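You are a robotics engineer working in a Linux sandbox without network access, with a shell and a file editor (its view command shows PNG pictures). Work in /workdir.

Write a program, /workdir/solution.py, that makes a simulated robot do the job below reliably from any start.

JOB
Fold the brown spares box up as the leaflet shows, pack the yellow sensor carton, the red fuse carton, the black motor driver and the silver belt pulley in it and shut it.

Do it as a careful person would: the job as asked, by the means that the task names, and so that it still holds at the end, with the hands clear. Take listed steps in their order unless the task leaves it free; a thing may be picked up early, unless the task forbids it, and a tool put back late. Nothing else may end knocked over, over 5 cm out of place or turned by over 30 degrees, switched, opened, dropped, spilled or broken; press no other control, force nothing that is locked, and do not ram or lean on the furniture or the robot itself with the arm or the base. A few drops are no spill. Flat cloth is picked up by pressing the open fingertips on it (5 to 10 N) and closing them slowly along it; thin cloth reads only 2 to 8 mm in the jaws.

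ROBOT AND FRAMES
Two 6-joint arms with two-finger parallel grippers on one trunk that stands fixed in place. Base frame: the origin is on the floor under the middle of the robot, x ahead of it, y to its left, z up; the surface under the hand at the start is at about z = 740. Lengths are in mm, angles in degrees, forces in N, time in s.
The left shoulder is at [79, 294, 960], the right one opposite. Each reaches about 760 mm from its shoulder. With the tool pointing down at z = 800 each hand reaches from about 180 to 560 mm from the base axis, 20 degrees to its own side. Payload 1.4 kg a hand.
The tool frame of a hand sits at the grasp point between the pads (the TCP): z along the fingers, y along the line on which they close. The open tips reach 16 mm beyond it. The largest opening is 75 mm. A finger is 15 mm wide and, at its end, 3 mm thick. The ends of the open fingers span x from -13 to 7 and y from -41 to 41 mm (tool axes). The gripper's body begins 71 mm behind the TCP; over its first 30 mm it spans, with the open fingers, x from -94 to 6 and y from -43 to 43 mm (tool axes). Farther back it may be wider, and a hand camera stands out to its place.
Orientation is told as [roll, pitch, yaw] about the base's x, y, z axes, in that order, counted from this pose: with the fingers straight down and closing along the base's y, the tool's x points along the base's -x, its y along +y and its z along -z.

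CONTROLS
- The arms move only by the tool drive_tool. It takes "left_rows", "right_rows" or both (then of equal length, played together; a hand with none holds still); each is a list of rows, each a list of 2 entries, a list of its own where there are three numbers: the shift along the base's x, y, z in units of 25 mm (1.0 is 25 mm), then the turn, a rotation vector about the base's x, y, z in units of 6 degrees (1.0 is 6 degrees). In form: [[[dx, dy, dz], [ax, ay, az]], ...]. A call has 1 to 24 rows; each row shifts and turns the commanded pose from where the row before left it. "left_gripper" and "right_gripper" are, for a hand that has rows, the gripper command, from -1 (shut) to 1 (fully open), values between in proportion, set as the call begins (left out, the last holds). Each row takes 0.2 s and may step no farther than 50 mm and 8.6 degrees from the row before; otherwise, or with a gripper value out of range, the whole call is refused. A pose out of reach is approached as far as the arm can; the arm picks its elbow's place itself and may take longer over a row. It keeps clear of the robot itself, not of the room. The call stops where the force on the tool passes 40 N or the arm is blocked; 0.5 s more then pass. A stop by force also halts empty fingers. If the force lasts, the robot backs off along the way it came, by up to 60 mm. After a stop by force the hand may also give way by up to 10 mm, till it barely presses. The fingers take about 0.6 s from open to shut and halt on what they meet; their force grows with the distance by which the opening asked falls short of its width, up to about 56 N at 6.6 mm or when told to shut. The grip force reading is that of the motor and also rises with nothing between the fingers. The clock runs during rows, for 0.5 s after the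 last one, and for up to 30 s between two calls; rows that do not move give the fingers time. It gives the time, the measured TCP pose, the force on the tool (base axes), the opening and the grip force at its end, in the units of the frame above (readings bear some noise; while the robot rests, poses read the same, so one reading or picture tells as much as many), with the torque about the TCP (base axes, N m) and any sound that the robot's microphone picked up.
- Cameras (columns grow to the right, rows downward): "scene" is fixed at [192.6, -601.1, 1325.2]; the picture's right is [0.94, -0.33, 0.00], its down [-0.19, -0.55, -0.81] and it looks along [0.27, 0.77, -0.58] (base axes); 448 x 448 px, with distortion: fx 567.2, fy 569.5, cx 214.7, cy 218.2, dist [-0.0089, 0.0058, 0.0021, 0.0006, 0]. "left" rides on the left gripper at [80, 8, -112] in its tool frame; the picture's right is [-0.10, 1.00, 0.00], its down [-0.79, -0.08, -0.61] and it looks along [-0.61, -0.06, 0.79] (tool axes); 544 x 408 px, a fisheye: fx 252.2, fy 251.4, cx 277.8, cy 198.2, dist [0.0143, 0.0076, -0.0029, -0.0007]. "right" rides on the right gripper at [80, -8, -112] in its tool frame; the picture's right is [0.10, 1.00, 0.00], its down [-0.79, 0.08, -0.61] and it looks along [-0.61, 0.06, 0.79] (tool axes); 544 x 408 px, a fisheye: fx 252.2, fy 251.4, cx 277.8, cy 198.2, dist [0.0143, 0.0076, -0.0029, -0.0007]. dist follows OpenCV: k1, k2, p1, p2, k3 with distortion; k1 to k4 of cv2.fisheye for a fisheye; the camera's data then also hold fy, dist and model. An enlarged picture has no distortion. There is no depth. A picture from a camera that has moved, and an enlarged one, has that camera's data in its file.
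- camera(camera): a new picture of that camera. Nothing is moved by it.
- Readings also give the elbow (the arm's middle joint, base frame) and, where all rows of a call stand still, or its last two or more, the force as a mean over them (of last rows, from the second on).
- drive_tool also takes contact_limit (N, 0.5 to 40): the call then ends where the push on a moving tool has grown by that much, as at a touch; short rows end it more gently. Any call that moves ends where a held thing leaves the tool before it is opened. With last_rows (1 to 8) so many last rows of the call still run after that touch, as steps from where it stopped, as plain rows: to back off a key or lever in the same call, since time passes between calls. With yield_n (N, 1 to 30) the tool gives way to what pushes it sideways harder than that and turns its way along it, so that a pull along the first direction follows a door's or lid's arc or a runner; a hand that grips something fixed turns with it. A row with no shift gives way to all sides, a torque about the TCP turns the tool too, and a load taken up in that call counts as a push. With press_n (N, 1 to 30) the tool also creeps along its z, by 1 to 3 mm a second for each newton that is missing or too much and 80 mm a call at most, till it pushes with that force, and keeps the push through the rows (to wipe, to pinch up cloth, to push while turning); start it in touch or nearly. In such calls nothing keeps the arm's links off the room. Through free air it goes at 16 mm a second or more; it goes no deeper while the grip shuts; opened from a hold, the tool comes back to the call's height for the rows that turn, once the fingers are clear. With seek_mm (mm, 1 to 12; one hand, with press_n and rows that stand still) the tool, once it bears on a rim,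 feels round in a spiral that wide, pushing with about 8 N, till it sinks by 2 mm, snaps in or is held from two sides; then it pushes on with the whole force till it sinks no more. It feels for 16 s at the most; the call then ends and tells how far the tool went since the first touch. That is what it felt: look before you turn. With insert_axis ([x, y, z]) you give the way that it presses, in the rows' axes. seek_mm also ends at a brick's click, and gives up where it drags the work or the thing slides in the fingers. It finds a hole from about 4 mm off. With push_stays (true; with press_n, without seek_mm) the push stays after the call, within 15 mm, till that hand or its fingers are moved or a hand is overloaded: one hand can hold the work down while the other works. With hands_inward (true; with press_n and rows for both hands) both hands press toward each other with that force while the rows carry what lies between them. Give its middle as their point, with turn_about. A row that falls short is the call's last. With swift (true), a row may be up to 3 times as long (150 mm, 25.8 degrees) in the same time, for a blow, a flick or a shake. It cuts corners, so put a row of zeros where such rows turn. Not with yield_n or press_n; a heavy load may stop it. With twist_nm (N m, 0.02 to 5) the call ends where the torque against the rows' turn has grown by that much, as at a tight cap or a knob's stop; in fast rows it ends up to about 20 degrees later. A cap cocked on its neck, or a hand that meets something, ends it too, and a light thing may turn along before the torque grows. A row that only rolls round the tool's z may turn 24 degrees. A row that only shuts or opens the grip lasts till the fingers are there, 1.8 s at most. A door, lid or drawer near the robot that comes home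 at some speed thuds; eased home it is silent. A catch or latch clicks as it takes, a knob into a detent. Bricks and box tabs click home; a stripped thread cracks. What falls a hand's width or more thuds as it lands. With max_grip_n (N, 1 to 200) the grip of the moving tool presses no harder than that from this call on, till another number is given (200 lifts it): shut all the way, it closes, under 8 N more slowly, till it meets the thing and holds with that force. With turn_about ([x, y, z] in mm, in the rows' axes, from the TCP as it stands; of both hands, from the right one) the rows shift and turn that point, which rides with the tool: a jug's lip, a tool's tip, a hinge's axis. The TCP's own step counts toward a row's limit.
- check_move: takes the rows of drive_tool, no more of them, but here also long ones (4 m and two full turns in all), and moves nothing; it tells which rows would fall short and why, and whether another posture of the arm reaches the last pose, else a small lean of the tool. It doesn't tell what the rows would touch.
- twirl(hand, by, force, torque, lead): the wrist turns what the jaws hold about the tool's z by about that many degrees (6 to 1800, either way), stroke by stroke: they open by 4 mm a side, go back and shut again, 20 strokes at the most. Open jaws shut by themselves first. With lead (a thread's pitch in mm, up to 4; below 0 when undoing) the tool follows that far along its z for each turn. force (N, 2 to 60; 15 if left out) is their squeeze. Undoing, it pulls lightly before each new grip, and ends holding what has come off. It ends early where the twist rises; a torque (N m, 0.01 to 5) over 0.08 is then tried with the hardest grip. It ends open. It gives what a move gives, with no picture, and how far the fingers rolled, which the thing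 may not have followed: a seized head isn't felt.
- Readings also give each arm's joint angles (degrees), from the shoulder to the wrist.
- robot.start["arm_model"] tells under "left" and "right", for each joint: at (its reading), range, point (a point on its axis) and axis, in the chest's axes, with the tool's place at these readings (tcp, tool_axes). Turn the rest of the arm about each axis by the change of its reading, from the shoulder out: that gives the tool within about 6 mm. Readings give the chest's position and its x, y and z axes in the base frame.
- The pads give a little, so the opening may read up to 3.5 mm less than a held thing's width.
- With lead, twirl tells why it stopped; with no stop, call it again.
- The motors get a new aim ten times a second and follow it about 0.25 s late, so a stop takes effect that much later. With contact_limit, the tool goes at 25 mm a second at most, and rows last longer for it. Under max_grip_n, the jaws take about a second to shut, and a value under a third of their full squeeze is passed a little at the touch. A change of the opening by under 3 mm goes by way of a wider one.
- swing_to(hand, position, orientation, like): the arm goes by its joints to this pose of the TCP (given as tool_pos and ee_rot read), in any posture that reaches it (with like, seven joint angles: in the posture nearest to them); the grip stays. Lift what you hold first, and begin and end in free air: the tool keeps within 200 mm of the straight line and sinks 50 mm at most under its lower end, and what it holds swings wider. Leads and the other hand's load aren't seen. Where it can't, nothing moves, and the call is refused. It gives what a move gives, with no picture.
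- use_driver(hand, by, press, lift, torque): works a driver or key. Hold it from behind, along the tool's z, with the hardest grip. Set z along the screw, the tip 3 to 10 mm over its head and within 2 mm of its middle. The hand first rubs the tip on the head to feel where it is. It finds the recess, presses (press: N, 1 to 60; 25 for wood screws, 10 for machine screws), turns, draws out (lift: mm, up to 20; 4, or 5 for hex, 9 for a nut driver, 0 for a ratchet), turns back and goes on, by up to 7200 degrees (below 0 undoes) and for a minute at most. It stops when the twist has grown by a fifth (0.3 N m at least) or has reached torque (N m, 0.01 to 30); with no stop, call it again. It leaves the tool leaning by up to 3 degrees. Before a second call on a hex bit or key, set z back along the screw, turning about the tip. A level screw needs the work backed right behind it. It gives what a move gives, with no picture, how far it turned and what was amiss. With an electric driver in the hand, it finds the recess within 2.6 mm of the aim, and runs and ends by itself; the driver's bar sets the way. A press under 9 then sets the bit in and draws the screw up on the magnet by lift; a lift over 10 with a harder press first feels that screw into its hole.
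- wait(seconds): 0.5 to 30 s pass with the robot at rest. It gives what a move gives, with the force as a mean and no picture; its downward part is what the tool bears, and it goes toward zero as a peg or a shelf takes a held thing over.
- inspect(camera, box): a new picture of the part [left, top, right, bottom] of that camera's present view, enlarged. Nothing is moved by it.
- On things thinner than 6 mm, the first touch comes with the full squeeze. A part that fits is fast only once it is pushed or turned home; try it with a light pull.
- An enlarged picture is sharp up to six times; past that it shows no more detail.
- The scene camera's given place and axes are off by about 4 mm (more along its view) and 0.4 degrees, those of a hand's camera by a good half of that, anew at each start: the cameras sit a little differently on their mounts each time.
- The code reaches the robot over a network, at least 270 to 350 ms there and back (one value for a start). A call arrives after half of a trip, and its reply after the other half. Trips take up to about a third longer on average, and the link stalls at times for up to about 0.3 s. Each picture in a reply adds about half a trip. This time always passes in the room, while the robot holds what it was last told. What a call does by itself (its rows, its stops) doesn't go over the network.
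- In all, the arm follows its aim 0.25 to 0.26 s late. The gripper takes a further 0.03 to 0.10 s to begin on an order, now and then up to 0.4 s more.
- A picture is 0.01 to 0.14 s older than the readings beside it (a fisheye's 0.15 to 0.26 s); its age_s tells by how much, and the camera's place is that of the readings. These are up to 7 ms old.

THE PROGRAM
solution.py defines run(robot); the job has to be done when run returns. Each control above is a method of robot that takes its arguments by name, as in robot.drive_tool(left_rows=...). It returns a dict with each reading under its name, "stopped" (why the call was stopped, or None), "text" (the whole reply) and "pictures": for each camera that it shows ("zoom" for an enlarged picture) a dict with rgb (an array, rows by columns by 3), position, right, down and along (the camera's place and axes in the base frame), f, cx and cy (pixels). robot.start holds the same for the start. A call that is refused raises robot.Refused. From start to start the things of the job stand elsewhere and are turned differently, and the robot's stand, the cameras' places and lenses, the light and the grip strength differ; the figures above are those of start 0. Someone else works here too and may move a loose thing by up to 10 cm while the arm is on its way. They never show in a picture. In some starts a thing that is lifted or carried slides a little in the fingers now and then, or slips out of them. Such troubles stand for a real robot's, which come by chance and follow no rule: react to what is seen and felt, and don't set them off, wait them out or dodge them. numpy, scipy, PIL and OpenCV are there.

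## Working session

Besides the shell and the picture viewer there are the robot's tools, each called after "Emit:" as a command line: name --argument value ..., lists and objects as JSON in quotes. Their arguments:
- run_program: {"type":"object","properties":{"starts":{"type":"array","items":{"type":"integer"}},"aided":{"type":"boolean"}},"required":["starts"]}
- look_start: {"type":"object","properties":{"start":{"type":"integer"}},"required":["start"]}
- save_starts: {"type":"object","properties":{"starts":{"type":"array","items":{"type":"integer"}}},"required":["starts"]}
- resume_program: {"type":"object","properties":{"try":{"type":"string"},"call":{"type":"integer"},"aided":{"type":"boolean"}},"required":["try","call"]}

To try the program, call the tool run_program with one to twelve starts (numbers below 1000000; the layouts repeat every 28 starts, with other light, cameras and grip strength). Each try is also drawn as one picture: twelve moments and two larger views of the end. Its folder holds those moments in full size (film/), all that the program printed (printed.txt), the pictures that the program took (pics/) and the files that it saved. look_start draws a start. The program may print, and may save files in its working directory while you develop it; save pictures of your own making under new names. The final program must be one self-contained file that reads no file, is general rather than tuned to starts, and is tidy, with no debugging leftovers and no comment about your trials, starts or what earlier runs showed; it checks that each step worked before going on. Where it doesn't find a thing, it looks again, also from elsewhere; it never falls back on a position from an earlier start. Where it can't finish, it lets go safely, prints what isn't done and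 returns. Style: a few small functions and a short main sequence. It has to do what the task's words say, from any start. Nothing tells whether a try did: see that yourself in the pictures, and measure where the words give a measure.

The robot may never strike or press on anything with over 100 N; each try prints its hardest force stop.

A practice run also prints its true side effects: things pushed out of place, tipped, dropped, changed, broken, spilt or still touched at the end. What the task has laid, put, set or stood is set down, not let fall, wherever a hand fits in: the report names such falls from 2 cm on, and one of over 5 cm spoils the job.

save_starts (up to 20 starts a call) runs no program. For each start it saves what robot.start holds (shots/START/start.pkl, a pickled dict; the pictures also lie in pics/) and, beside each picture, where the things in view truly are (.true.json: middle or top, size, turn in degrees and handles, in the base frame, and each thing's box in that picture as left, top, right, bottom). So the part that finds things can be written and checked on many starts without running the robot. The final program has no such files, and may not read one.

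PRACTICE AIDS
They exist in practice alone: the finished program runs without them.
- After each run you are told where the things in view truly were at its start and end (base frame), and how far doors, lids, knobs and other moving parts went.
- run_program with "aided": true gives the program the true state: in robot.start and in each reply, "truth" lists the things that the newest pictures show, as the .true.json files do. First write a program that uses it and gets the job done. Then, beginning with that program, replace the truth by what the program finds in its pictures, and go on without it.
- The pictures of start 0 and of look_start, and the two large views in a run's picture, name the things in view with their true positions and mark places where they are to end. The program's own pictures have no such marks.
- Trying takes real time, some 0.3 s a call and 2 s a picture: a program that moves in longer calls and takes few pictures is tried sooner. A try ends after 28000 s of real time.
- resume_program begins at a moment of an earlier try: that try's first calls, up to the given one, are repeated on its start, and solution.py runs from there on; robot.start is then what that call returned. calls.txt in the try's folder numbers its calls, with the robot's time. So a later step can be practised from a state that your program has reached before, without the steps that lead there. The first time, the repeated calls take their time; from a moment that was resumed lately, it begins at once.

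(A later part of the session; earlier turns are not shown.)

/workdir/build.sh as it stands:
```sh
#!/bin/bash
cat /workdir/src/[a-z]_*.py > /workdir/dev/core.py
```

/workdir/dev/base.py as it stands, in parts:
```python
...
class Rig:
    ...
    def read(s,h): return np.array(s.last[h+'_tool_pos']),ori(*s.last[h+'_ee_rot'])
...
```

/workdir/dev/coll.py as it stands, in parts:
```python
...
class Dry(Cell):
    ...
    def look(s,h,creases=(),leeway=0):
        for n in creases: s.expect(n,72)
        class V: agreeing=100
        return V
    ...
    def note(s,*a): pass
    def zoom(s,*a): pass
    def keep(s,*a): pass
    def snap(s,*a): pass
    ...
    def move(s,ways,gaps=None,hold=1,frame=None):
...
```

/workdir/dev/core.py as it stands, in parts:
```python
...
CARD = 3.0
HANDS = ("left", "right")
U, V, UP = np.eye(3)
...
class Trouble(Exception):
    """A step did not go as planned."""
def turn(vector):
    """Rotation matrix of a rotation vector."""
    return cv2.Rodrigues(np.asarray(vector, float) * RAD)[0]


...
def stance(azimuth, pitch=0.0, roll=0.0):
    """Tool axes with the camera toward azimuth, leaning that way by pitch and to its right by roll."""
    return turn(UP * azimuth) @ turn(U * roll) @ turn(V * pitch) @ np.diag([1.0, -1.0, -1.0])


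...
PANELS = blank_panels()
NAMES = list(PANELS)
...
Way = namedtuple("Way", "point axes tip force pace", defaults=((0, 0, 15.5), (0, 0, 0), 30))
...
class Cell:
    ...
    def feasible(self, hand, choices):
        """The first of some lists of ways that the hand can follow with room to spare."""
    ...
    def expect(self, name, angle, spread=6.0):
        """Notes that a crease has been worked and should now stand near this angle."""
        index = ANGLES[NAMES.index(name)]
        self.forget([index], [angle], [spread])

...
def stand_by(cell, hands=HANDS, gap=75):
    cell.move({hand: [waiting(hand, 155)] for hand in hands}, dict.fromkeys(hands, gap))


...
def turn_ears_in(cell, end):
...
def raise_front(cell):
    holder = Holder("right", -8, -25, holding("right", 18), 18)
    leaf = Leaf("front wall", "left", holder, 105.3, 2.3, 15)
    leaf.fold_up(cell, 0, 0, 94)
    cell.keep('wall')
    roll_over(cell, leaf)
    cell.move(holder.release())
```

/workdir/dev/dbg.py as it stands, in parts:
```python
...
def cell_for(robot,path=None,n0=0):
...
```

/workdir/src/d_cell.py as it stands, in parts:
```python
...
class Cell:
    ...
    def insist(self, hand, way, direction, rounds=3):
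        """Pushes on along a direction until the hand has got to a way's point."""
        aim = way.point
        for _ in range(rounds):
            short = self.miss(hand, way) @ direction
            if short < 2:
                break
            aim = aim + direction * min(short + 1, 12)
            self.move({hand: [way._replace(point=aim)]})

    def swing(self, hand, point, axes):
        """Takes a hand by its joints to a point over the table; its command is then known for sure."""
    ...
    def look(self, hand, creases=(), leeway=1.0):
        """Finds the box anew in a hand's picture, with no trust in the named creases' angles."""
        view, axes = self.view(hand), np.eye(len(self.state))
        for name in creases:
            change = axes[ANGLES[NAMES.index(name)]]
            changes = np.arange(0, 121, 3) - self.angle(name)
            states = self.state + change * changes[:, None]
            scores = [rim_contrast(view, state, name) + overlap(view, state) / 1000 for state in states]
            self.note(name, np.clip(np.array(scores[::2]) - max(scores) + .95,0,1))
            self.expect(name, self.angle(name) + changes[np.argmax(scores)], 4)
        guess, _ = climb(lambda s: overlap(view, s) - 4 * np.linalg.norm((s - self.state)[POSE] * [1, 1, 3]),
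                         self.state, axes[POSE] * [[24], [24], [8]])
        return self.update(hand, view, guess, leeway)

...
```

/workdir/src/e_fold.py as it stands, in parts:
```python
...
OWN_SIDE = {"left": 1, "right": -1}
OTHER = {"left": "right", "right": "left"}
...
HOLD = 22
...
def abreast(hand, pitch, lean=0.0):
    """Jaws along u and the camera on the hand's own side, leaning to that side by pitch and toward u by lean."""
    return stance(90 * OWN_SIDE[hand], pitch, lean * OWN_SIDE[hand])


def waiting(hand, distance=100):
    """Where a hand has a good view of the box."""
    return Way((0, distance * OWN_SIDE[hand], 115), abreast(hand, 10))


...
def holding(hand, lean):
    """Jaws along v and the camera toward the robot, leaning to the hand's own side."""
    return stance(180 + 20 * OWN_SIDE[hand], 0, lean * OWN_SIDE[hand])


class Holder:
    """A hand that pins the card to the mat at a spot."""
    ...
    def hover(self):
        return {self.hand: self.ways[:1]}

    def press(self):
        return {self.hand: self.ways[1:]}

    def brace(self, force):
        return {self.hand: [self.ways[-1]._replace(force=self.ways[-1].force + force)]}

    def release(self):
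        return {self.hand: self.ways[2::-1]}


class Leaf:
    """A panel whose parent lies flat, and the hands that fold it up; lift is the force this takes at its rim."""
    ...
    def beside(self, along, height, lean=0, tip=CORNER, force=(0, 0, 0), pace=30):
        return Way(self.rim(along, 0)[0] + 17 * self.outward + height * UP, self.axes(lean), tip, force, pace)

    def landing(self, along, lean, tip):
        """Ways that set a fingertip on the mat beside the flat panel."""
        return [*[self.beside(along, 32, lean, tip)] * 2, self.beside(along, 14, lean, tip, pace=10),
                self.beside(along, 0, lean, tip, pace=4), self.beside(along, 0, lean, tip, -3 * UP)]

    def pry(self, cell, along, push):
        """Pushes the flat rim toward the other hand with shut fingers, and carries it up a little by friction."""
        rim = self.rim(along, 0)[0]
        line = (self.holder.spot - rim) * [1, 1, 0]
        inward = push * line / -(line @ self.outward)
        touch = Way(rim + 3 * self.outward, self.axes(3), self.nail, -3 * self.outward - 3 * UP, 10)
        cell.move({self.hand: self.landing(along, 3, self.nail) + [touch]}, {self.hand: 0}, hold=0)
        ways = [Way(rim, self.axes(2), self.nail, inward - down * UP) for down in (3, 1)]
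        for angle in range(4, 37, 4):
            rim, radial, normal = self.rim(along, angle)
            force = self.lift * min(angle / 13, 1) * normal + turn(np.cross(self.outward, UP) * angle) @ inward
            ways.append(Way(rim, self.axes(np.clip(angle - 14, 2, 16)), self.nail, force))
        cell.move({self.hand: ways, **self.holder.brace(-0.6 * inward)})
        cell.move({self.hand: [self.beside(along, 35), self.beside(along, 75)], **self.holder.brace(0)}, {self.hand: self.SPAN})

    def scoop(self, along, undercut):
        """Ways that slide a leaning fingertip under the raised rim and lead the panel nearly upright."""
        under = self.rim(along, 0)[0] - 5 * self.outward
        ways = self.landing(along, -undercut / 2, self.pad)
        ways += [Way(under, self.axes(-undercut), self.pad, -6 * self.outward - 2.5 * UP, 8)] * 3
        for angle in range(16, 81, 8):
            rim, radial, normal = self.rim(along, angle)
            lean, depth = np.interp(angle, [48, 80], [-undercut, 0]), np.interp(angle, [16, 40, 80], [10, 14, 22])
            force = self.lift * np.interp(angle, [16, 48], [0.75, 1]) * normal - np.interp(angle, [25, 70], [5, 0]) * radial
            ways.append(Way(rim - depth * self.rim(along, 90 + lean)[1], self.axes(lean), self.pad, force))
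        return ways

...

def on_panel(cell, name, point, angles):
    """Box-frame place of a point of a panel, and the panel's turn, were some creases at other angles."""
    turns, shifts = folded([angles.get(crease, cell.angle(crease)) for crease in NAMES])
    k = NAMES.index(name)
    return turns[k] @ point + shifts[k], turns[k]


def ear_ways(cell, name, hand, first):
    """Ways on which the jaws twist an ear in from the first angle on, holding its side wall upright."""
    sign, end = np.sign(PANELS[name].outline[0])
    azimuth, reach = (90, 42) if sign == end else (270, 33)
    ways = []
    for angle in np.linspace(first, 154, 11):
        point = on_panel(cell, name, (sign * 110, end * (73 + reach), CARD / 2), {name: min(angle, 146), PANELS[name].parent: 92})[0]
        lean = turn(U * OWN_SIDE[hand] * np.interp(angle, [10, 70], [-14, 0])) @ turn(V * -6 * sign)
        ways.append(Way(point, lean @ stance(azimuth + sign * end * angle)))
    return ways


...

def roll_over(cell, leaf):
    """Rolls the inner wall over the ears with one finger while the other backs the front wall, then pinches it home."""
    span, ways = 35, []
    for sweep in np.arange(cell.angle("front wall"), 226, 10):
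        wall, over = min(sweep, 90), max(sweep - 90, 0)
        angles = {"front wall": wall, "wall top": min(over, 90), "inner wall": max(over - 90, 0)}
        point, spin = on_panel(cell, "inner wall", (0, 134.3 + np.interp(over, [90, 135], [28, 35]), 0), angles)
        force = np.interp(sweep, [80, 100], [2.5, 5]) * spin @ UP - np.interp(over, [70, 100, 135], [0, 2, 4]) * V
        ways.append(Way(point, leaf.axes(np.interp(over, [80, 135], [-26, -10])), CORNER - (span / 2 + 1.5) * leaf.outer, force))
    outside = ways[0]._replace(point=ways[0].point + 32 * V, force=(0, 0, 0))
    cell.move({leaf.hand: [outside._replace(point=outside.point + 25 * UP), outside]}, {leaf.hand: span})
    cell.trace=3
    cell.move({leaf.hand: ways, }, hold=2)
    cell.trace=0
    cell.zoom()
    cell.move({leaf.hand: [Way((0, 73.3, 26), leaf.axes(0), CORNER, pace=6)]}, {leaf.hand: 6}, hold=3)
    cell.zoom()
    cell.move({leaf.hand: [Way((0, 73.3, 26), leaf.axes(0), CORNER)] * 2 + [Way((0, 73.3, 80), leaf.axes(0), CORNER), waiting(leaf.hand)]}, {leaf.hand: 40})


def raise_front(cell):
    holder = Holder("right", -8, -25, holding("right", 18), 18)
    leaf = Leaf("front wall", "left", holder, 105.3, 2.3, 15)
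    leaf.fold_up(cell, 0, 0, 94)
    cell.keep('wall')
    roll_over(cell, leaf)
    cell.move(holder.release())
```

```bash
cd /workdir; ./lg; grep -c . runs/047_start10/calls.txt
```

```text
/workdir/runs/047_start10
t54 l(152,14,75)e(1,1,5) r(-44,-28,75)e(-1,-1,-4)| L1 r 235 (401,62,1)|t58 r(-44,-28,3)e(-6,0,-2) b0.9| L2 l 165 (401,59,1)|t62 l(138,14,0)e(6,3,-1) b1.0|t66 l(126,14,30)e(2,0,-1) b0.9 r(-44,-28,3)e(-5,2,1) b0.9 FS=34|t68 l(152,14,75)e(0,1,0) g40 r(-44,-28,3)e(-4,1,-1) b0.9 FS=10| L3 l 141 (403,56,1) FS=9|t76 l(94,30,29)e(10,1,7) g40 b1.1 r(-44,-28,3)e(-6,4,0) b0.9 FS=64|t78 l(84,30,28)e(-2,1,10) g1.7 r(-44,-28,3)e(-6,3,-1) b0.9 FS=88|t82 l(55,31,24)e(-6,-1,-2) g2.1 (410,60,741,0,0) FS=140 FFE=-12 FBE=-12|t85 l(78,31,38)e(0,-2,0) g1.7 (412,58,741,-1,0) FS=100 FFE=-1 FBE=-1|t88 l(152,14,75)e(1,1,2) g40 FS=74| L4 l 198 (404,54,-1) FS=67|t91 r(-44,-28,75)e(2,1,2)|t96 r(-152,-14,75)e(0,0,-1) l(44,28,75)e(-1,0,-4)| L5 l 124 (404,58,0)|t100 l(44,28,3)e(-6,-2,-3) b0.9| L6 r 124 (404,59,-1)|t103 r(-138,-14,0)e(-12,-5,-1) b1.3|t107 r(-126,-14,30)e(0,-7,-6) b0.9 l(44,28,3)e(-2,-3,-3) b0.9 (414,60,741,-1,0) NS=31|t110 r(-152,-14,75)e(-1,0,0) g40 l(44,28,3)e(-1,2,-3) b0.9 (421,61,741,0,0) NS=10| L7 r 122 (415,62,0) NS=9|t118 r(-94,-30,29)e(-27,-6,-1) g40 b1.5 l(44,28,3)e(-8,-1,-2) b0.9 (424,62,741,1,0) NS=39|t120 r(-84,-30,28)e(-31,-6,-1) g4.3 l(44,28,3)e(-6,-1,-1) b0.9|t122 r(-68,-36,20)e(1,0,3) NS=24|t125 r(-81,-36,26)e(-10,-3,-3)|t127 r(-152,-14,75)e(0,2,1) g40| L8 r 72 (417,63,1) NS=72|t131 l(44,28,75)e(3,-1,3)|KEEP sides call 58|t135 l(0,100,115)e(0,-1,0) r(0,-170,75)e(-1,-3,2)|t138 r(0,-170,3)e(-2,-3,-3) b0.9| L9 l 116 (412,59,3) NS=69|t141 l(97,110,27)e(1,1,6) g46|t143 FS=78|t153 l(41,71,26)e(4,-1,5) g6.4 FFE=90 FS=86|t158 l(0,100,115)e(-1,1,-1) g30 FFE=71| L10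 l 102 (410,59,2) FS=61 FFE=75|t167 l(-96,110,27)e(0,2,2) g45|t169|t179 l(-50,72,26)e(0,3,0) g7.5|t184 l(0,100,115)e(0,2,0) g30| L11 l 106 (410,59,3) NS=64|t187 r(0,-170,75)e(3,-1,1)|KEEP fears call 75|t189 r(0,-100,115)e(-2,3,4) l(0,162,75)e(2,4,3) FS=73|t192 l(0,162,3)e(-3,3,-4) b0.8| L12 r 111 (413,58,3) FS=65 NS=60|t195 r(98,-110,27)e(0,-3,3) g46|t197 (426,61,742,2,0) FS=85|t208 r(50,-72,26)e(3,0,5) g6.1 FBE=86|t213 r(0,-100,115)e(-2,-3,-5) g30 FBE=73 FS=72| L13 r 134 (415,59,3) FS=69 FBE=69 NS=58|t222 r(-102,-110,27)e(-2,-2,1) g46|t223|t234 r(-42,-69,26)e(-1,-2,-5) g5.9|t239 r(0,-100,115)e(-1,1,-3) g30| L14 r 147 (418,58,3) NS=52 NBE=-5|t242 l(0,162,75)e(2,1,1)|t244 l(0,155,115)e(2,-4,1) r(0,-155,115)e(-1,-1,-3)| L15 l 160 (420,59,2) NS=49| zoom|KEEP ears call 95|t249 l(0,199,75)e(0,1,0) r(-8,-25,75)e(-2,-1,-4)| L16 r 172 (418,61,2) FFE=72 FBE=74|t253 r(-8,-25,3)e(-2,-2,-2) b0.9 FBE=70 FS=75| L17 l 103 (420,62,2)|t256 l(0,185,0)e(-6,-4,-3) b0.6|t260 l(0,163,62)e(-7,-8,-2) b0.7 r(-8,-25,3)e(-2,-4,-2) b0.9 IW=13 WT=14 FW=25|t262 l(0,199,75)e(4,2,2) g40 r(-8,-25,3)e(-2,-3,-2) b0.9 IW=6 WT=9 FW=8| L18 l 96 (422,59,3) FW=13|t270 l(0,96,83)e(-2,-7,4) g40 b0.5 r(-8,-25,3)e(-4,-1,-2) b0.9 IW=10 WT=16 FW=71 FFE=84|t272 l(0,77,83)e(-1,11,6) g2 r(-8,-25,3)e(-4,-2,-2) b0.9 (428,62,741,2,0) IW=7 WT=12 FW=73|t275 l(-1,71,88)e(0,10,1) g2 FW=78 FFE=86|t276 l(-1,73,88)e(1,9,2) g2|t279 l(0,199,75)e(-3,1,1) g40 WT=10 FW=39 FFE=71| L19 l 84 (418,60,2) FW=47|KEEP wall call 110|t282 l(0,168,63)e(-1,2,1) g35|t284 l(0,112,80)e(-2,-7,2) g35 b0.5 FW=65 FFE=81|t285 l(0,74,87)e(-6,-11,3) g35 b0.4 WT=14 FW=90 FFE=91|t287 l(0,57,81)e(-6,-9,4) g35 b0.5 IW=13 WT=21 FW=94 FFE=106|t288 l(0,45,67)e(-6,-10,5) g35 b1.0 IW=19 WT=38 FFE=109|t290 l(0,41,50)e(-7,-12,18) g35 b1.7 IW=17 WT=41 FW=99 FFE=138|t291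 l(0,42,33)e(-7,-18,29) g35 b2.8 WT=48 FW=102 FFE=151| zoom|t294 l(0,73,26)e(-4,-16,23) g5.6 WT=62 IW=10| zoom|t299 l(0,100,115)e(0,1,-3) g40 IW=7 WT=32 FW=58 FFE=88|t301 r(-8,-25,75)e(3,-1,-1)|t306 l(0,155,115)e(2,3,-3) r(0,-155,115)e(0,0,-1)| snap| zoom|KEEP front call 125|
127_zoom 153_zoom 155_zoom 161_zoom 125
```

View /workdir/runs/047_start10/film.png

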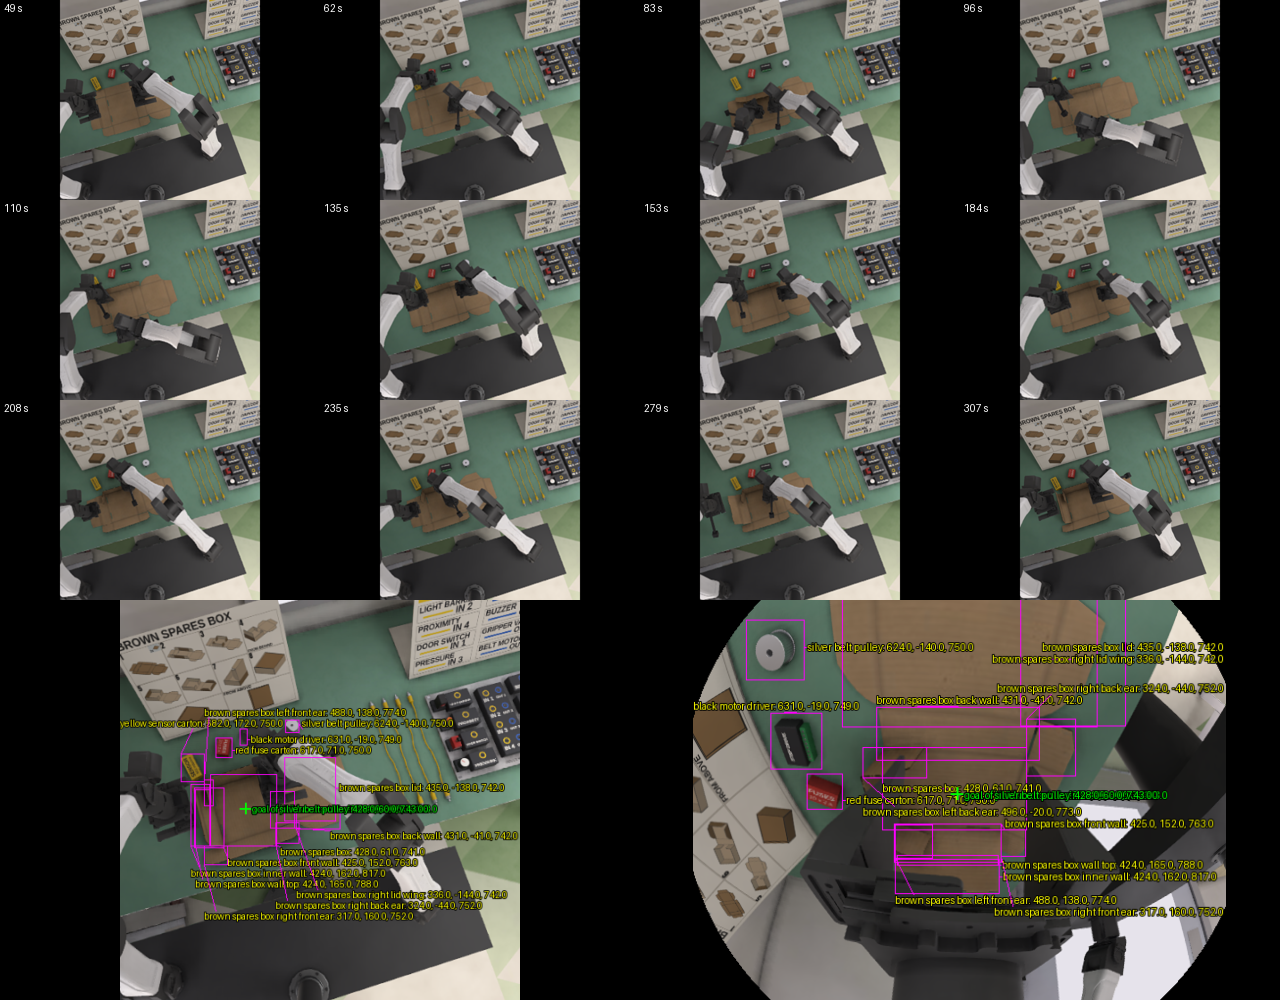

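```bash
cd /workdir; cp src/e_fold.py tmp/e_fold_v1.py; python - <<'EOF'
import re
s=open('src/e_fold.py').read()
a=s.index('    def scoop(self, along, undercut):'); b=s.index('def on_panel(')
new='''    def sweep(self, along, first, last, undercut):
        """Ways that set the outer finger under the raised rim and lead the panel round its crease."""
        axes, flush, start = self.axes(-undercut), 90 - undercut, self.rim(along, first)[0]
        depth = np.clip(start[2] - 2, 4, 15)
        ways = self.landing(along, -undercut, self.pad)
        if start[2] > 20:
            ways = [*[Way(start + 17 * self.outward + 20 * UP, axes, self.pad)] * 2, Way(start + 17 * self.outward - depth * UP, axes, self.pad, pace=12)]
        else:
            ways += [Way(self.rim(along, 0)[0] - 3 * self.outward, axes, self.pad, -5 * self.outward - 2.5 * UP, 8)] * 3
        for angle in np.linspace(first + 4, last, int(last - first) // 8 + 1):
            rim, radial, normal = self.rim(along, angle)
            reach = np.interp(angle, [flush - 10, flush + 20], [depth, 15])
            lift = self.lift * np.interp(angle, [first, first + 35], [0.75, 1]) * np.interp(angle, [flush, flush + 20], [1, 1.3])
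            force = lift * normal - np.interp(angle, [25, 70], [5, 1]) * radial
            ways.append(Way(rim - reach * self.rim(along, max(angle, flush))[1], axes, self.pad, force))
        return ways

    def lead(self, cell, along, last):
        """Leads the raised panel round to the last angle and lets it spring back."""
        first = cell.angle(self.name)
        ways = cell.feasible(self.hand, (self.sweep(along, first, last, undercut) for undercut in (15, 10, 5, 0)))
        cell.move({self.hand: ways, **self.holder.brace(2.5 * self.outward)}, hold=0)
        if last > 160:
            cell.move({self.hand: [ways[-1]._replace(force=-11 * UP)], **self.holder.brace(0)}, hold=3)
        back = [way._replace(force=(0, 0, 0)) for way in ways[-2:-10:-2]]
        cell.move({self.hand: back + [back[-1]._replace(point=back[-1].point + 25 * self.outward + 35 * UP), self.beside(along, 75)], **self.holder.brace(0)})

    def fold_up(self, cell, along, last, enough):
        """Folds the panel to the last angle, again and again until it stays up far enough."""
        hand, holder = self.hand, self.holder
        cell.move({hand: [self.beside(along, 75)], **holder.hover()}, dict.fromkeys(HANDS, 0))
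        cell.look(holder.hand, leeway=3)
        cell.move(holder.press())
        cell.look(hand, leeway=5)
        for push in np.array([2.6, 2.9, 2.4, 3.1, 2.6]) * self.lift:
            if cell.angle(self.name) < 15:
                self.pry(cell, along, push)
                cell.expect(self.name, 10, 4)
                cell.look(hand, leeway=8)
            cell.move({}, {hand: self.SPAN}, hold=2)
            self.lead(cell, along, last)
            cell.look(hand, [self.name], leeway=6)
            if cell.angle(self.name) > enough:
                return
        raise Trouble(f"the {self.name} does not come up")


def raise_side(cell, sign):
    hand = "left" if sign > 0 else "right"
    own, holder = OWN_SIDE[hand], OTHER[hand]
    holder = Holder(holder, -44 * sign, -28 * own, holding(holder, 25), HOLD)
    Leaf("far side" if sign > 0 else "near side", hand, holder, 50.5, 4.0, 33).fold_up(cell, 20 * own, 175, 75)
    cell.move(holder.release())


'''
s=s[:a]+new+s[b:]
s=s.replace("cell.move({self.hand: [self.beside(along, 35), self.beside(along, 75)], **self.holder.brace(0)}, {self.hand: self.SPAN})","cell.move({self.hand: [self.beside(along, 35), self.beside(along, 75)], **self.holder.brace(0)})")
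s=s.replace("leaf.fold_up(cell, 0, 0, 94)","leaf.fold_up(cell, 0, 96, 25)")
open('src/e_fold.py','w').write(s)
EOF
./build.sh; cat tmp/t4.py; cat dev/coll.py | head -80
```

```text
import sys; sys.path.insert(0,'dev')
from coll import *
P=[(380,70,0),(368,85,7),(400,55,-6),(402,63,10)]
for s in (1,-1): dry('side%d'%s,lambda c:raise_side(c,s),P)
def ears(e):
    def f(c):
        c.expect('far side',75); c.expect('near side',75); turn_ears_in(c,e)
    return f
for e in ('front','back'): dry(e,ears(e),P)
dry('wall',raise_front,P)
import pickle,numpy as np
from core import *
_st=pickle.load(open('/workdir/shots/9/start.pkl','rb')); ARMS={h:Arm(h,_st) for h in HANDS}
def links(h,p,R):
    a=ARMS[h]; q=a.inverse(p,R)
    if q is None: return None
    p,R,Jm,pt=a.forward(q); ax=Jm[3:].T
    def fr(o,x,y): x=unit(x-y*(x@y)); return o,np.stack([x,y,np.cross(x,y)],1)
    c=p+R@[-44,0,-166.6]; z=R[:,2]; out=unit(np.cross(ax[3],-z)); 
    return [(p,R*[1,1 if h=='left' else -1,1]),fr(c,np.cross(ax[3],unit(pt[3]-c-ax[3]*((pt[3]-c)@ax[3]))),ax[3]),fr(pt[3],pt[3]-pt[2],ax[3]),fr(pt[2],pt[2]-pt[1],ax[3])]
def centres(F,L,S): return np.array([F[l][0]+F[l][1]@s[:3] for l,s in zip(L,S)])
try: L_,S_=pickle.load(open('/workdir/dev/spheres.pkl','rb'))
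except Exception: pass
def clearance(a,b):
    A,B=centres(links('left',*a),L_,S_),centres(links('right',*b),L_,S_)
    d=np.linalg.norm(A[:,None]-B,axis=-1)-S_[:,3][:,None]-S_[:,3]; k=np.unravel_index(d.argmin(),d.shape)
    return d.min(),k
G=np.array([(6,43,-71,0),(6,-43,-71,0),(-94,43,-71,0),(-94,-43,-71,0),(6,43,-101,0),(6,-43,-101,0),(-94,43,-101,0),(-94,-43,-101,0),(-44,0,-130,30),(-44,0,-160,30),(85,8,-120,18),(0,0,10,7),(-20,0,-30,15)],float)
def plate(a):
    A=a[0]+G[:,:3]@a[1].T
    return (np.hypot(np.maximum(A[:,0]-155,0),np.maximum(A[:,2]-880,0))+np.minimum(A[:,0]-155,0)*(A[:,2]<880)-G[:,3]).min()
class Dry(Cell):
    """runs the actions without a robot and notes the least clearances"""
    def __init__(s,pose):
        class R: start=_st
        Cell.__init__(s,R); s.state[POSE]=pose; s.notes=[]; s.gaps=dict.fromkeys(HANDS,75)
        for h,y in (('left',200),('right',-140)):
            a=s.arms[h]; a.command=np.array([330,y,880.]),abreast(h,10); a.joints=a.inverse(*a.command); a.goal=*a.command,np.zeros(3)
    def look(s,h,creases=(),leeway=0):
        for n in creases: s.expect(n,72)
        class V: agreeing=100
        return V
    def gap(s,h): return s.gaps[h]
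    def note(s,*a): pass
    def zoom(s,*a): pass
    def keep(s,*a): pass
    def snap(s,*a): pass
    def tip(s,h,tip=(0,0,15.5)):
        p,R,_=s.arms[h].goal; o,F=box_frame(s.state); return (p+R@tip-o)@F
    def miss(s,h,w): return np.zeros(3)
    def move(s,ways,gaps=None,hold=1,frame=None):
        frame=frame or box_frame(s.state); P={}; sl=99
        for h in HANDS:
            a=s.arms[h]; p,R=a.command; P[h]=[(p,R)]
            for d,w in a.rows(ways.get(h,[]),*frame,s.state[FAULTS[h]]):
                p=p+np.array(d)*25; R=turn(np.array(w)*6)@R; P[h].append((p,R))
            if len(P[h])>1: sl=min([sl]+[a.slack(a.inverse(*x)) for x in P[h][1::3]])
        n=max(map(len,P.values())); c=[]
        for i in list(range(1,n,2))+[n-1]:
            x=[P[h][min(i,len(P[h])-1)] for h in HANDS]; k=clearance(*x); c.append((k[0],min(map(plate,x)),*k[1]))
        g=[s.arms[h].goal[:2] for h in HANDS]; c=np.array(c)
        k=clearance(*g); k=(k[0],*k[1]) if k[0]<c[:,0].min() else c[c[:,0].argmin(),[0,2,3]]; s.notes.append((k[0],c[:,1].min(),sl,n,k[1],k[2]))
POSES=[(350,70,0),(325,70,0),(395,50,0),(340,50,-10),(340,90,10),(330,130,30)]
def dry(name,f,poses=POSES[:1]+POSES[2:]):
    out=[]
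    for p in poses:
        c=Dry(p)
        try: f(c); N=np.array(c.notes); out.append('%3.0f@%d(%d,%d) %3.0f@%d %2.0f'%(N[:,0].min(),N[:,0].argmin(),*N[N[:,0].argmin(),4:],N[:,1].min(),N[:,1].argmin(),N[:,2].min()))
        except Trouble as e: out.append('REACH@%d %s'%(len(c.notes),str(e).split()[1]))
    print('%-22s'%name,' | '.join(out))
```

```bash
cd /workdir; sed -i 's/s.expect(n,72)/s.expect(n,72 if "ear" in n else 45 if "wall" in n else 90)/' dev/coll.py; sed -i 's/side.,75)/side'"'"',90)/g' tmp/t4.py; python tmp/t4.py
cat > solution.py <<'EOF'
import sys; sys.path.insert(0,'/workdir/dev')
from dbg import *
def run(robot):
    c=cell_for(robot,'037/flat')
    for s in (1,-1): raise_side(c,s)
    c.zoom(); c.keep('sides')
    turn_ears_in(c,'front'); c.keep('fears')
    turn_ears_in(c,'back'); stand_by(c); c.look('left'); c.zoom(); c.keep('ears')
    raise_front(c); stand_by(c); c.snap('left'); c.zoom(); c.keep('front')
EOF
```

```text
side1                   35@3(7,19)  30@4 10 |  39@3(7,19)  28@1 26 |  31@3(7,19)  44@1 17 |  38@3(7,19)  66@1 19
side-1                 REACH@25 near | REACH@25 near | REACH@25 near | REACH@25 near
front                   78@8(7,7)  89@8 20 |  76@8(7,16)  67@7 13 |  78@8(7,7) 116@8 26 |  73@8(7,16)  99@8 14
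back                    49@8(7,7)  96@8 10 |  48@8(7,7)  93@8 10 |  49@8(16,7) 108@8  6 |  54@8(16,7) 131@8 12
wall                    35@10(21,19)  83@1 39 |  35@10(21,19)  50@6 37 |  39@10(21,19)  97@7 35 |  41@10(21,19)  73@6 39
```

```bash
cd /workdir; sed -i 's/72 if "ear" in n/72 if n.endswith(" ear")/' dev/coll.py; python tmp/t4.py | head -2
```

```text
side1                   35@3(7,19)  30@4 10 |  39@3(7,19)  28@1 26 |  31@3(7,19)  44@1 17 |  38@3(7,19)  66@1 19
side-1                  23@6(13,6)   6@6 39 |  23@6(13,6)  -5@6 39 |  23@6(13,6)  26@6 38 |  23@6(13,6)  30@6 39
```

Emit:
resume_program --try "037_start10" --call 26 --aided true

```text
start 10: the program crashed; ended at 344 s after 111 calls; force stops 0; side effects: spares box is still touched; picture: runs/048_start10/film.png
truly, at the start (base frame, mm): brown spares box middle [367.0, 24.0, 741.0], turned 157.0 degrees; yellow sensor carton middle [565.0, 170.0, 750.0], turned 21.0 degrees; brown spares box inside top [367.0, 22.0, 743.0], turned 157.0 degrees; red fuse carton middle [617.0, 71.0, 750.0], turned 158.0 degrees; black motor driver middle [631.0, -19.0, 749.0], turned -92.0 degrees; silver belt pulley middle [624.0, -140.0, 750.0], turned -59.0 degrees; yellow plug middle [303.0, -431.0, 746.0], turned -90.0 degrees; yellow plug middle [303.0, -471.0, 746.0], turned -90.0 degrees; yellow plug middle [303.0, -391.0, 746.0], turned -90.0 degrees; yellow plug middle [303.0, -511.0, 746.0], turned -90.0 degrees; brown spares box right front ear middle [307.0, 161.0, 741.0], turned to -0.0 degrees (shut 90.0, open 0.0); brown spares box right side middle [267.0, 67.0, 741.0], turned to -0.0 degrees (shut 90.0, open 0.0); yellow lead middle [460.0, -432.0, 743.0]; yellow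 lead middle [460.0, -472.0, 743.0]; brown spares box front wall middle [408.0, 118.0, 741.0], turned to -0.0 degrees (shut 90.0, open 0.0); brown spares box wall top middle [419.0, 144.0, 741.0], turned to -0.0 degrees (shut 90.0, open 0.0)
truly, at the end (base frame, mm): brown spares box middle [407.0, 61.0, 741.0], turned -178.0 degrees; yellow sensor carton middle [582.0, 172.0, 750.0], turned 14.0 degrees; brown spares box inside top [407.0, 60.0, 743.0], turned -178.0 degrees; red fuse carton middle [617.0, 71.0, 750.0], turned 158.0 degrees; black motor driver middle [631.0, -19.0, 749.0], turned -92.0 degrees; silver belt pulley middle [624.0, -140.0, 750.0], turned -59.0 degrees; brown spares box back wall middle [410.0, -41.0, 741.0], turned to 0.1 degrees (shut 90.0, open 0.0); brown spares box left back ear middle [473.0, -18.0, 773.0], turned to 73.6 degrees (shut 90.0, open 0.0); brown spares box right side middle [320.0, 59.0, 767.0], turned to 81.9 degrees (shut 90.0, open 0.0); brown spares box inner wall middle [403.0, 217.0, 757.0], turned to -0.6 degrees (shut 90.0, open 0.0); brown spares box left side middle [497.0, 64.0, 766.0], turned to 76.3 degrees (shut 90.0, open 0.0); brown spares box right back ear middle [306.0, -38.0, 764.0], turned to -35.7 degrees (shut 90.0, open 0.0); brown spares box wall top middle [404.0, 192.0, 743.0], turned to 30.2 degrees (shut 90.0, open 0.0); brown spares box front wall middle [404.0, 163.0, 742.0], turned to 0.0 degrees (shut 90.0, open 0.0); brown spares box left front ear middle [468.0, 144.0, 773.0], turned to 74.4 degrees (shut 90.0, open 0.0); brown spares box right front ear middle [334.0, 156.0, 769.0], turned to 36.2 degrees (shut 90.0, open 0.0)
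truly, parts that move: brown spares box right front ear turns from 90 (shut) to 0 (open) degrees: -0 at the start, -73.9 to 50.2 on the way, 36.2 at the end; brown spares box right side turns from 90 (shut) to 0 (open) degrees: -0 at the start, -0 to 160.1 on the way, 81.9 at the end; brown spares box front wall turns from 90 (shut) to 0 (open) degrees: -0 at the start, -1.2 to 8.6 on the way, 0 at the end; brown spares box wall top turns from 90 (shut) to 0 (open) degrees: -0 at the start, -0.4 to 58.3 on the way, 30.2 at the end; brown spares box inner wall turns from 90 (shut) to 0 (open) degrees: 0 at the start, -1.4 to 10.4 on the way, -0.6 at the end; brown spares box lid turns from 90 (shut) to 0 (open) degrees: -0 at the start, -0.1 to 0.5 on the way, -0 at the end; brown spares box back wall turns from 90 (shut) to 0 (open) degrees: 0 at the start, -0.7 to 0.1 on the way, 0.1 at the end; brown spares box right lid wing turns from 90 (shut) to 0 (open) degrees: 0 at the start, 0 to 0.2 on the way, 0.1 at the end
Traceback (most recent call last):
  File "solution.py", line 9, in run
    raise_front(c); stand_by(c); c.snap('left'); c.zoom(); c.keep('front')
    ~~~~~~~~~~~^^^
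  File "/workdir/dev/core.py", line 868, in raise_front
    leaf.fold_up(cell, 0, 96, 25)
    ~~~~~~~~~~~~^^^^^^^^^^^^^^^^^
  File "/workdir/dev/core.py", line 788, in fold_up
    raise Trouble(f"the {self.name} does not come up")
core.Trouble: the front wall does not come up
```

```bash
cd /workdir; ./lg
```

```text
/workdir/runs/048_start10
t54 l(152,20,75)e(0,1,2) r(-44,-28,75)e(-2,-1,-4)| L1 r 235 (402,62,1)|t58 r(-44,-28,3)e(-7,-1,-2) b0.9| L2 l 164 (401,58,1)|t62 l(138,20,0)e(6,4,-1) b1.0|t66 l(126,20,30)e(2,0,-1) b0.9 r(-44,-28,3)e(-6,1,0) b0.9 FS=34|t68 l(152,20,75)e(-3,2,-6) r(-44,-28,3)e(-6,1,-2) b0.9 FS=12| L3 l 147 (403,56,1) FS=11|t70|t79 l(49,20,6)e(25,1,6) g40 b1.1 r(-44,-28,3)e(-7,4,-1) b0.9 FS=120|t81 l(49,20,6)e(34,3,-8) g40 b0.8 r(-44,-28,3)e(-8,3,-2) b0.9 FS=88|t84 l(152,20,75)e(0,0,7) g40 r(-44,-28,3)e(-9,2,-2) b0.9 FS=72| L4 l 203 (401,56,2) FS=72|t86|t92 l(49,20,6)e(14,0,11) g40 b1.4 r(-44,-28,3)e(-7,3,-1) b0.9 FS=136 FFE=-5 FBE=-5|t93 l(49,20,6)e(34,-1,-8) g40 b0.7 r(-44,-28,3)e(-7,2,-2) b0.9 FS=82 FFE=-1 FBE=-1|t97 l(152,20,75)e(0,-1,4) g40 r(-44,-28,3)e(-8,2,-2) b0.9 (406,62,741,2,0) FS=76| L5 l 194 (400,56,3) FS=80|t100 r(-44,-28,75)e(3,2,2)|t104 r(-152,-20,75)e(0,-1,-1) l(44,28,75)e(1,0,-5)| L6 l 156 (400,59,2)|t108 l(44,28,3)e(-5,0,-4) b0.9| L7 r 126 (399,62,2)|t112 r(-138,-20,0)e(-10,-8,-3) b1.1|t116 r(-126,-20,30)e(1,-7,-3) b0.9 l(44,28,3)e(-2,-2,-5) b0.9 NS=35|t118 r(-152,-20,75)e(0,1,1) l(44,28,3)e(-4,0,-4) b0.9 NS=13| L8 r 126 (401,65,2) NS=12|t121|t130 r(-49,-20,6)e(-2,-4,16) g40 b1.4 l(44,28,3)e(-5,-2,-4) b0.9 NS=145 NBE=-22 NFE=-22|t132 r(-49,-20,6)e(3,-1,8) g40 b1.1 l(44,28,3)e(-6,-1,-4) b0.9 NS=160 NBE=-74 NFE=-74|t135 r(-152,-20,75)e(3,1,1) g40 l(44,28,3)e(-5,-2,-3) b0.9 NS=86 NBE=-36 NFE=-36| L9 r 129 (400,64,2) NS=82|t138 l(44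,28,75)e(2,1,-1)| zoom|KEEP sides call 62|t143 l(0,100,115)e(-1,0,0) r(0,-170,75)e(-1,-3,3)|t146 r(0,-170,3)e(-3,-3,-3) b0.9| L10 l 151 (404,61,2) NS=84|t150 l(89,110,27)e(1,0,4) g46|t151 FS=80|t161 l(41,71,26)e(3,-1,4) g6.3 FFE=88|t166 l(0,100,115)e(0,0,0) g30 FFE=75| L11 l 133 (402,60,2) FFE=75|t175 l(-84,110,27)e(-8,1,8) g46 NS=82|t176 (408,63,741,2,0)|t187 l(-50,70,26)e(-2,2,-3) g7.8 NFE=36 NS=86|t192 l(0,100,115)e(0,-1,-1) g30| L12 l 171 (402,60,3) NS=88 NFE=39|t195 r(0,-170,75)e(0,0,-1)|KEEP fears call 79|t196 r(0,-100,115)e(-3,4,3) l(0,162,75)e(0,4,2)|t199 l(0,162,3)e(-8,2,-6) b0.8| L13 r 144 (403,59,2)|t203 r(90,-110,27)e(0,-1,2) g46 FS=76|t204 FS=84|t214 r(50,-72,26)e(0,3,2) g6.2 FBE=88 FS=79|t220 r(0,-100,115)e(0,-1,-6) g30 FBE=75| L14 r 148 (402,61,2) FBE=78|t228 r(-82,-110,27)e(-1,0,1) g46 NS=82|t230|t240 r(-42,-69,26)e(-1,-3,-5) g6.8|t245 r(0,-100,115)e(-2,-1,-3) g30| L15 r 162 (402,60,2) NS=84 NBE=27|t248 l(0,162,75)e(2,1,2)|t250 l(0,155,115)e(0,-1,1) r(0,-155,115)e(0,-1,-3)| L16 l 165 (402,61,2)| zoom|KEEP ears call 99|t256 l(0,199,75)e(-1,1,0) r(-8,-25,75)e(-1,0,-1) FS=76| L17 r 198 (399,62,2)|t259 r(-8,-25,3)e(-6,-2,-2) b0.9| L18 l 188 (402,63,2)|t263 l(0,185,0)e(-6,-6,-3) b0.5|t266 l(0,163,62)e(9,-41,0) b0.0 r(-8,-25,3)e(-8,-3,-3) b0.9|t269 l(0,199,75)e(1,1,1) r(-8,-25,3)e(-7,-3,-2) b0.9| L19 l 180 (401,61,2)|t271|t279 l(0,69,91)e(-5,-14,1) g40 b0.1 r(-8,-25,3)e(-7,-2,-2) b0.9|t282 l(0,199,75)e(-2,-2,1) g40 r(-8,-25,3)e(-4,-3,-2) b0.9| L20 l 193 (399,60,2)|t286 l(0,185,0)e(-7,-3,-4) b0.6|t289 l(0,163,62)e(3,-39,-3) b0.1 r(-8,-25,3)e(-4,-1,-2) b0.9 WT=14|t291 l(0,199,75)e(2,3,1) r(-8,-25,3)e(-3,-1,-1) b0.9| L21 l 175 (401,60,2) FW=5|t293|t301 l(0,69,91)e(-4,-15,1) g40 b0.0 r(-8,-25,3)e(-5,-2,-2) b0.9 WT=22|t304 l(0,199,75)e(-2,-2,-1) g40 r(-8,-25,3)e(-5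,-2,-1) b0.9| L22 l 140 (400,58,2) FW=11|t308 l(0,185,0)e(-6,0,-3) b0.7 (407,61,741,2,0)|t311 l(0,163,62)e(-4,-21,-6) b0.3 r(-8,-25,3)e(-4,0,-2) b0.9 IW=10 WT=58 FW=9|t314 l(0,199,75)e(0,2,-1) r(-8,-25,3)e(-2,-1,-1) b0.9 IW=0 WT=27 FW=0| L23 l 160 (402,58,3) FW=14|t316|t320 l(0,69,91)e(-2,-16,1) g40 b-0.0 r(-8,-25,3)e(-6,-1,-3) b0.9 WT=29|t324 l(0,199,75)e(1,-2,2) g40 r(-8,-25,3)e(-7,-1,-2) b0.9| L24 l 125 (398,57,2) FW=18|t326|t330 l(0,69,91)e(-3,-15,1) g40 b0.0 r(-8,-25,3)e(-3,1,-1) b0.9|t334 l(0,199,75)e(1,0,2) g40 r(-8,-25,3)e(-2,0,-1) b0.9| L25 l 156 (400,57,2)|t336|t340 l(0,69,91)e(-3,-14,1) g40 b0.1 r(-8,-25,3)e(-4,1,-1) b0.9|t344 l(0,199,75)e(-1,0,-1) g40 r(-8,-25,3)e(-4,0,-1) b0.9| L26 l 161 (401,56,2)|
085_zoom 131_zoom 
```

```bash
cd /workdir; python - <<'EOF'
s=open('src/e_fold.py').read()
a=s.index('    def sweep(self, along, first, last, undercut):'); b=s.index('    def fold_up(')
new='''    def sweep(self, along, first, last, undercut):
        """Ways that set the outer finger under the raised rim and lead the panel round its crease."""
        axes, flush, start = self.axes(-undercut), 90 - undercut, self.rim(along, first)[0]
        deepest = 0.3 * self.length
        depth = np.clip(start[2] - 2, 4, deepest)
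        if start[2] > deepest + 5:
            outside = start + 17 * self.outward
            ways = [*[Way(outside + 20 * UP, axes, self.pad)] * 2, Way(outside - depth * UP, axes, self.pad, pace=12)]
        else:
            ways = self.landing(along, -undercut, self.pad)
            ways += [Way(self.rim(along, 0)[0] - 3 * self.outward, axes, self.pad, -5 * self.outward - 2.5 * UP, 8)] * 3
        for angle in np.linspace(first + 4, last, int(last - first) // 8 + 1):
            rim, radial, normal = self.rim(along, angle)
            reach = np.interp(angle, [flush - self.length / 3, flush + 20], [depth, deepest])
            force = np.interp(angle, [first, first + 35], [0.75, 1]) * np.interp(angle, [flush, flush + 20], [1, 1.3]) * normal
            force -= np.interp(angle, [25, 70], [1.25, 0]) * radial
            ways.append(Way(rim - reach * self.rim(along, max(angle, flush))[1], axes, self.pad, force * self.lift))
        return ways

    def flatten(self, cell, along, way):
        """Goes on from a way well past the upright and presses the panel flat on its parent."""
        lag = cell.insist(self.hand, way, -self.outward)
        arc = [self.rim(along, angle) for angle in range(136, 177, 10)]
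        ways = [way._replace(point=rim - 12 * radial + lag * part, force=normal * force)
                for (rim, radial, normal), force, part in zip(arc, np.linspace(6, 14, 5), np.linspace(1, 0.3, 5))]
        cell.move({self.hand: ways, **self.holder.brace(0)}, hold=3)
        cell.move({self.hand: [each._replace(force=(0, 0, 0)) for each in (ways[2], way)]}, hold=0)

    def lead(self, cell, along, flat):
        """Leads the raised panel upright, or on till it lies flat, and lets it spring back."""
        first, last = cell.angle(self.name), 126 if flat else 92
        ways = cell.feasible(self.hand, (self.sweep(along, first, last, undercut) for undercut in (15, 10, 5, 0)))
        cell.move({self.hand: ways, **self.holder.brace(2.5 * self.outward)})
        if flat:
            self.flatten(cell, along, ways[-1])
        away = ways[-1]._replace(point=ways[-1].point + 45 * self.outward + 30 * UP, force=(0, 0, 0))
        cell.move({self.hand: [away, self.beside(along, 75)], **self.holder.brace(0)})

'''
s=s[:a]+new+s[b:]
s=s.replace("def fold_up(self, cell, along, last, enough):","def fold_up(self, cell, along, flat, enough):").replace("self.lead(cell, along, last)","self.lead(cell, along, flat)")
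s=s.replace("20 * own, 175, 75)","20 * own, True, 78)").replace("fold_up(cell, 0, 96, 25)","fold_up(cell, 0, False, 25)")
a=s.index('def ear_ways('); b=s.index('def roll_over(')
new='''def ear_ways(cell, name, hand, azimuth, first, last):
    """Ways on which the jaws twist an ear in, holding its side wall upright."""
    sign, end = np.sign(PANELS[name].outline[0])
    reach = 42 if azimuth * end > 0 else 33
    ways = []
    for angle in np.linspace(first, last, 11):
        point = on_panel(cell, name, (sign * 110, end * (73 + reach), CARD / 2), {name: min(angle, 146), PANELS[name].parent: 90})[0]
        lean = turn(U * OWN_SIDE[hand] * np.interp(angle, [10, 70], [-14, 0])) @ turn(V * -6 * sign)
        ways.append(Way(point, lean @ stance(azimuth + sign * end * angle)))
    return ways


def turn_ear_in(cell, name, hand):
    """Takes an ear loosely between the fingers and twists it in as far as the wrist goes."""
    sign, end = np.sign(PANELS[name].outline[0])
    ways = cell.feasible(hand, (ear_ways(cell, name, hand, azimuth, cell.angle(name) + ahead, last)
                                for last in (154, 144, 134, 70, 60, 50) for ahead in (0, 12, 24) for azimuth in (90, -90)))
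    top = on_panel(cell, name, (sign * 124, end * 110, CARD / 2), {})[0]
    start = ways[0]._replace(point=np.r_[top[:2], ways[0].point[2]])
    cell.move({hand: [start._replace(point=start.point + 42 * UP)] * 2 + [start._replace(pace=14)]}, {hand: 46})
    cell.move({}, {hand: 7}, hold=2)
    cell.move({hand: [ways[0]._replace(pace=6), *ways[1:], ways[-1]]}, hold=0)
    cell.move({hand: [ways[-3], ways[-5]]}, hold=0)
    rest = ways[-5]
    cell.move({hand: [rest, rest, rest._replace(point=rest.point + 40 * UP, pace=20), waiting(hand)]}, {hand: 30})


def turn_ears_in(cell, end):
    worker = "left" if end == "front" else "right"
    holder = Holder(OTHER[worker], 0, 162 if end == "back" else -170, abreast(OTHER[worker], 22), 16)
    cell.move({worker: [waiting(worker)], **holder.hover()}, {holder.hand: 0})
    cell.move(holder.press())
    names = [f"{side} {end} ear" for side in ("far", "near")]
    cell.look(worker, names, leeway=5)
    for name in names:
        for _ in range(4):
            if cell.angle(name) > 62:
                break
            turn_ear_in(cell, name, worker)
            cell.expect(PANELS[name].parent, cell.angle(PANELS[name].parent), 5)
            cell.look(worker, [name])
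    cell.move(holder.release())


'''
s=s[:a]+new+s[b:]
s=s.replace('''    Leaf("far side" if sign > 0 else "near side", hand, holder, 50.5, 4.0, 33).fold_up(cell, 20 * own, True, 78)
''','''    side = "far" if sign > 0 else "near"
    Leaf(side + " side", hand, holder, 50.5, 4.0, 33).fold_up(cell, 20 * own, True, 78)
''')
s=s.replace('''            cell.look(hand, [self.name], leeway=6)
''','''            carried = [name for name in NAMES if PANELS[name].parent == self.name]
            for name in carried:
                cell.expect(name, -35 if flat else 10, 15)
            cell.look(hand, [self.name], leeway=6)
''')
open('src/e_fold.py','w').write(s)
s=open('src/d_cell.py').read()
s=s.replace('''        """Pushes on along a direction until the hand has got to a way's point."""''','''        """Pushes on along a direction until the hand has got to a way's point; returns the lead that this took."""''')
s=s.replace('''            self.move({hand: [way._replace(point=aim)]})
''','''            self.move({hand: [way._replace(point=aim)]})
        return aim - way.point
''')
s=s.replace("changes = np.arange(0, 121, 3) - self.angle(name)","changes = np.arange(-60 if name.endswith(\" ear\") else 0, 121, 3) - self.angle(name)")
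s=s.replace("            self.note(name, np.clip(np.array(scores[::2]) - max(scores) + .95,0,1))\n","")
open('src/d_cell.py','w').write(s)
s=open('dev/coll.py').read()
s=s.replace('''for n in creases: s.expect(n,72 if n.endswith(" ear") else 45 if "wall" in n else 90)''','''for n in creases: s.expect(n,(-38 if len(creases)>1 else 25 if s.angle(n)<0 and ('near' in n) else 72) if n.endswith(" ear") else 45 if "wall" in n else 90)''')
open('dev/coll.py','w').write(s)
EOF
./build.sh; time python tmp/t4.py
```

```text
side1                   28@6(7,19)  30@4 10 |  31@6(7,19)  28@1 26 |  27@6(7,19)  44@1 17 |  38@3(7,19)  66@1 19
side-1                  24@7(13,6)   6@6 39 |  24@7(13,6)  -5@6 39 |  24@7(13,6)  26@6 38 |  24@7(13,6)  30@6 39
front                   50@14(7,7)  64@8  7 |  50@14(7,7)  28@8  6 | REACH@7 left |  50@14(7,7)  53@8 10
back                    42@14(7,7)  52@8  7 |  42@14(7,7)  65@8 10 |  42@14(7,7)  52@9 11 |  42@14(7,7) 110@8 10
wall                    35@10(21,19)  83@1 39 |  35@10(21,19)  50@6 37 |  39@10(21,19)  97@7 35 |  41@10(21,19)  73@6 39
real	0m24.592s
user	0m24.581s
sys	0m0.024s
```

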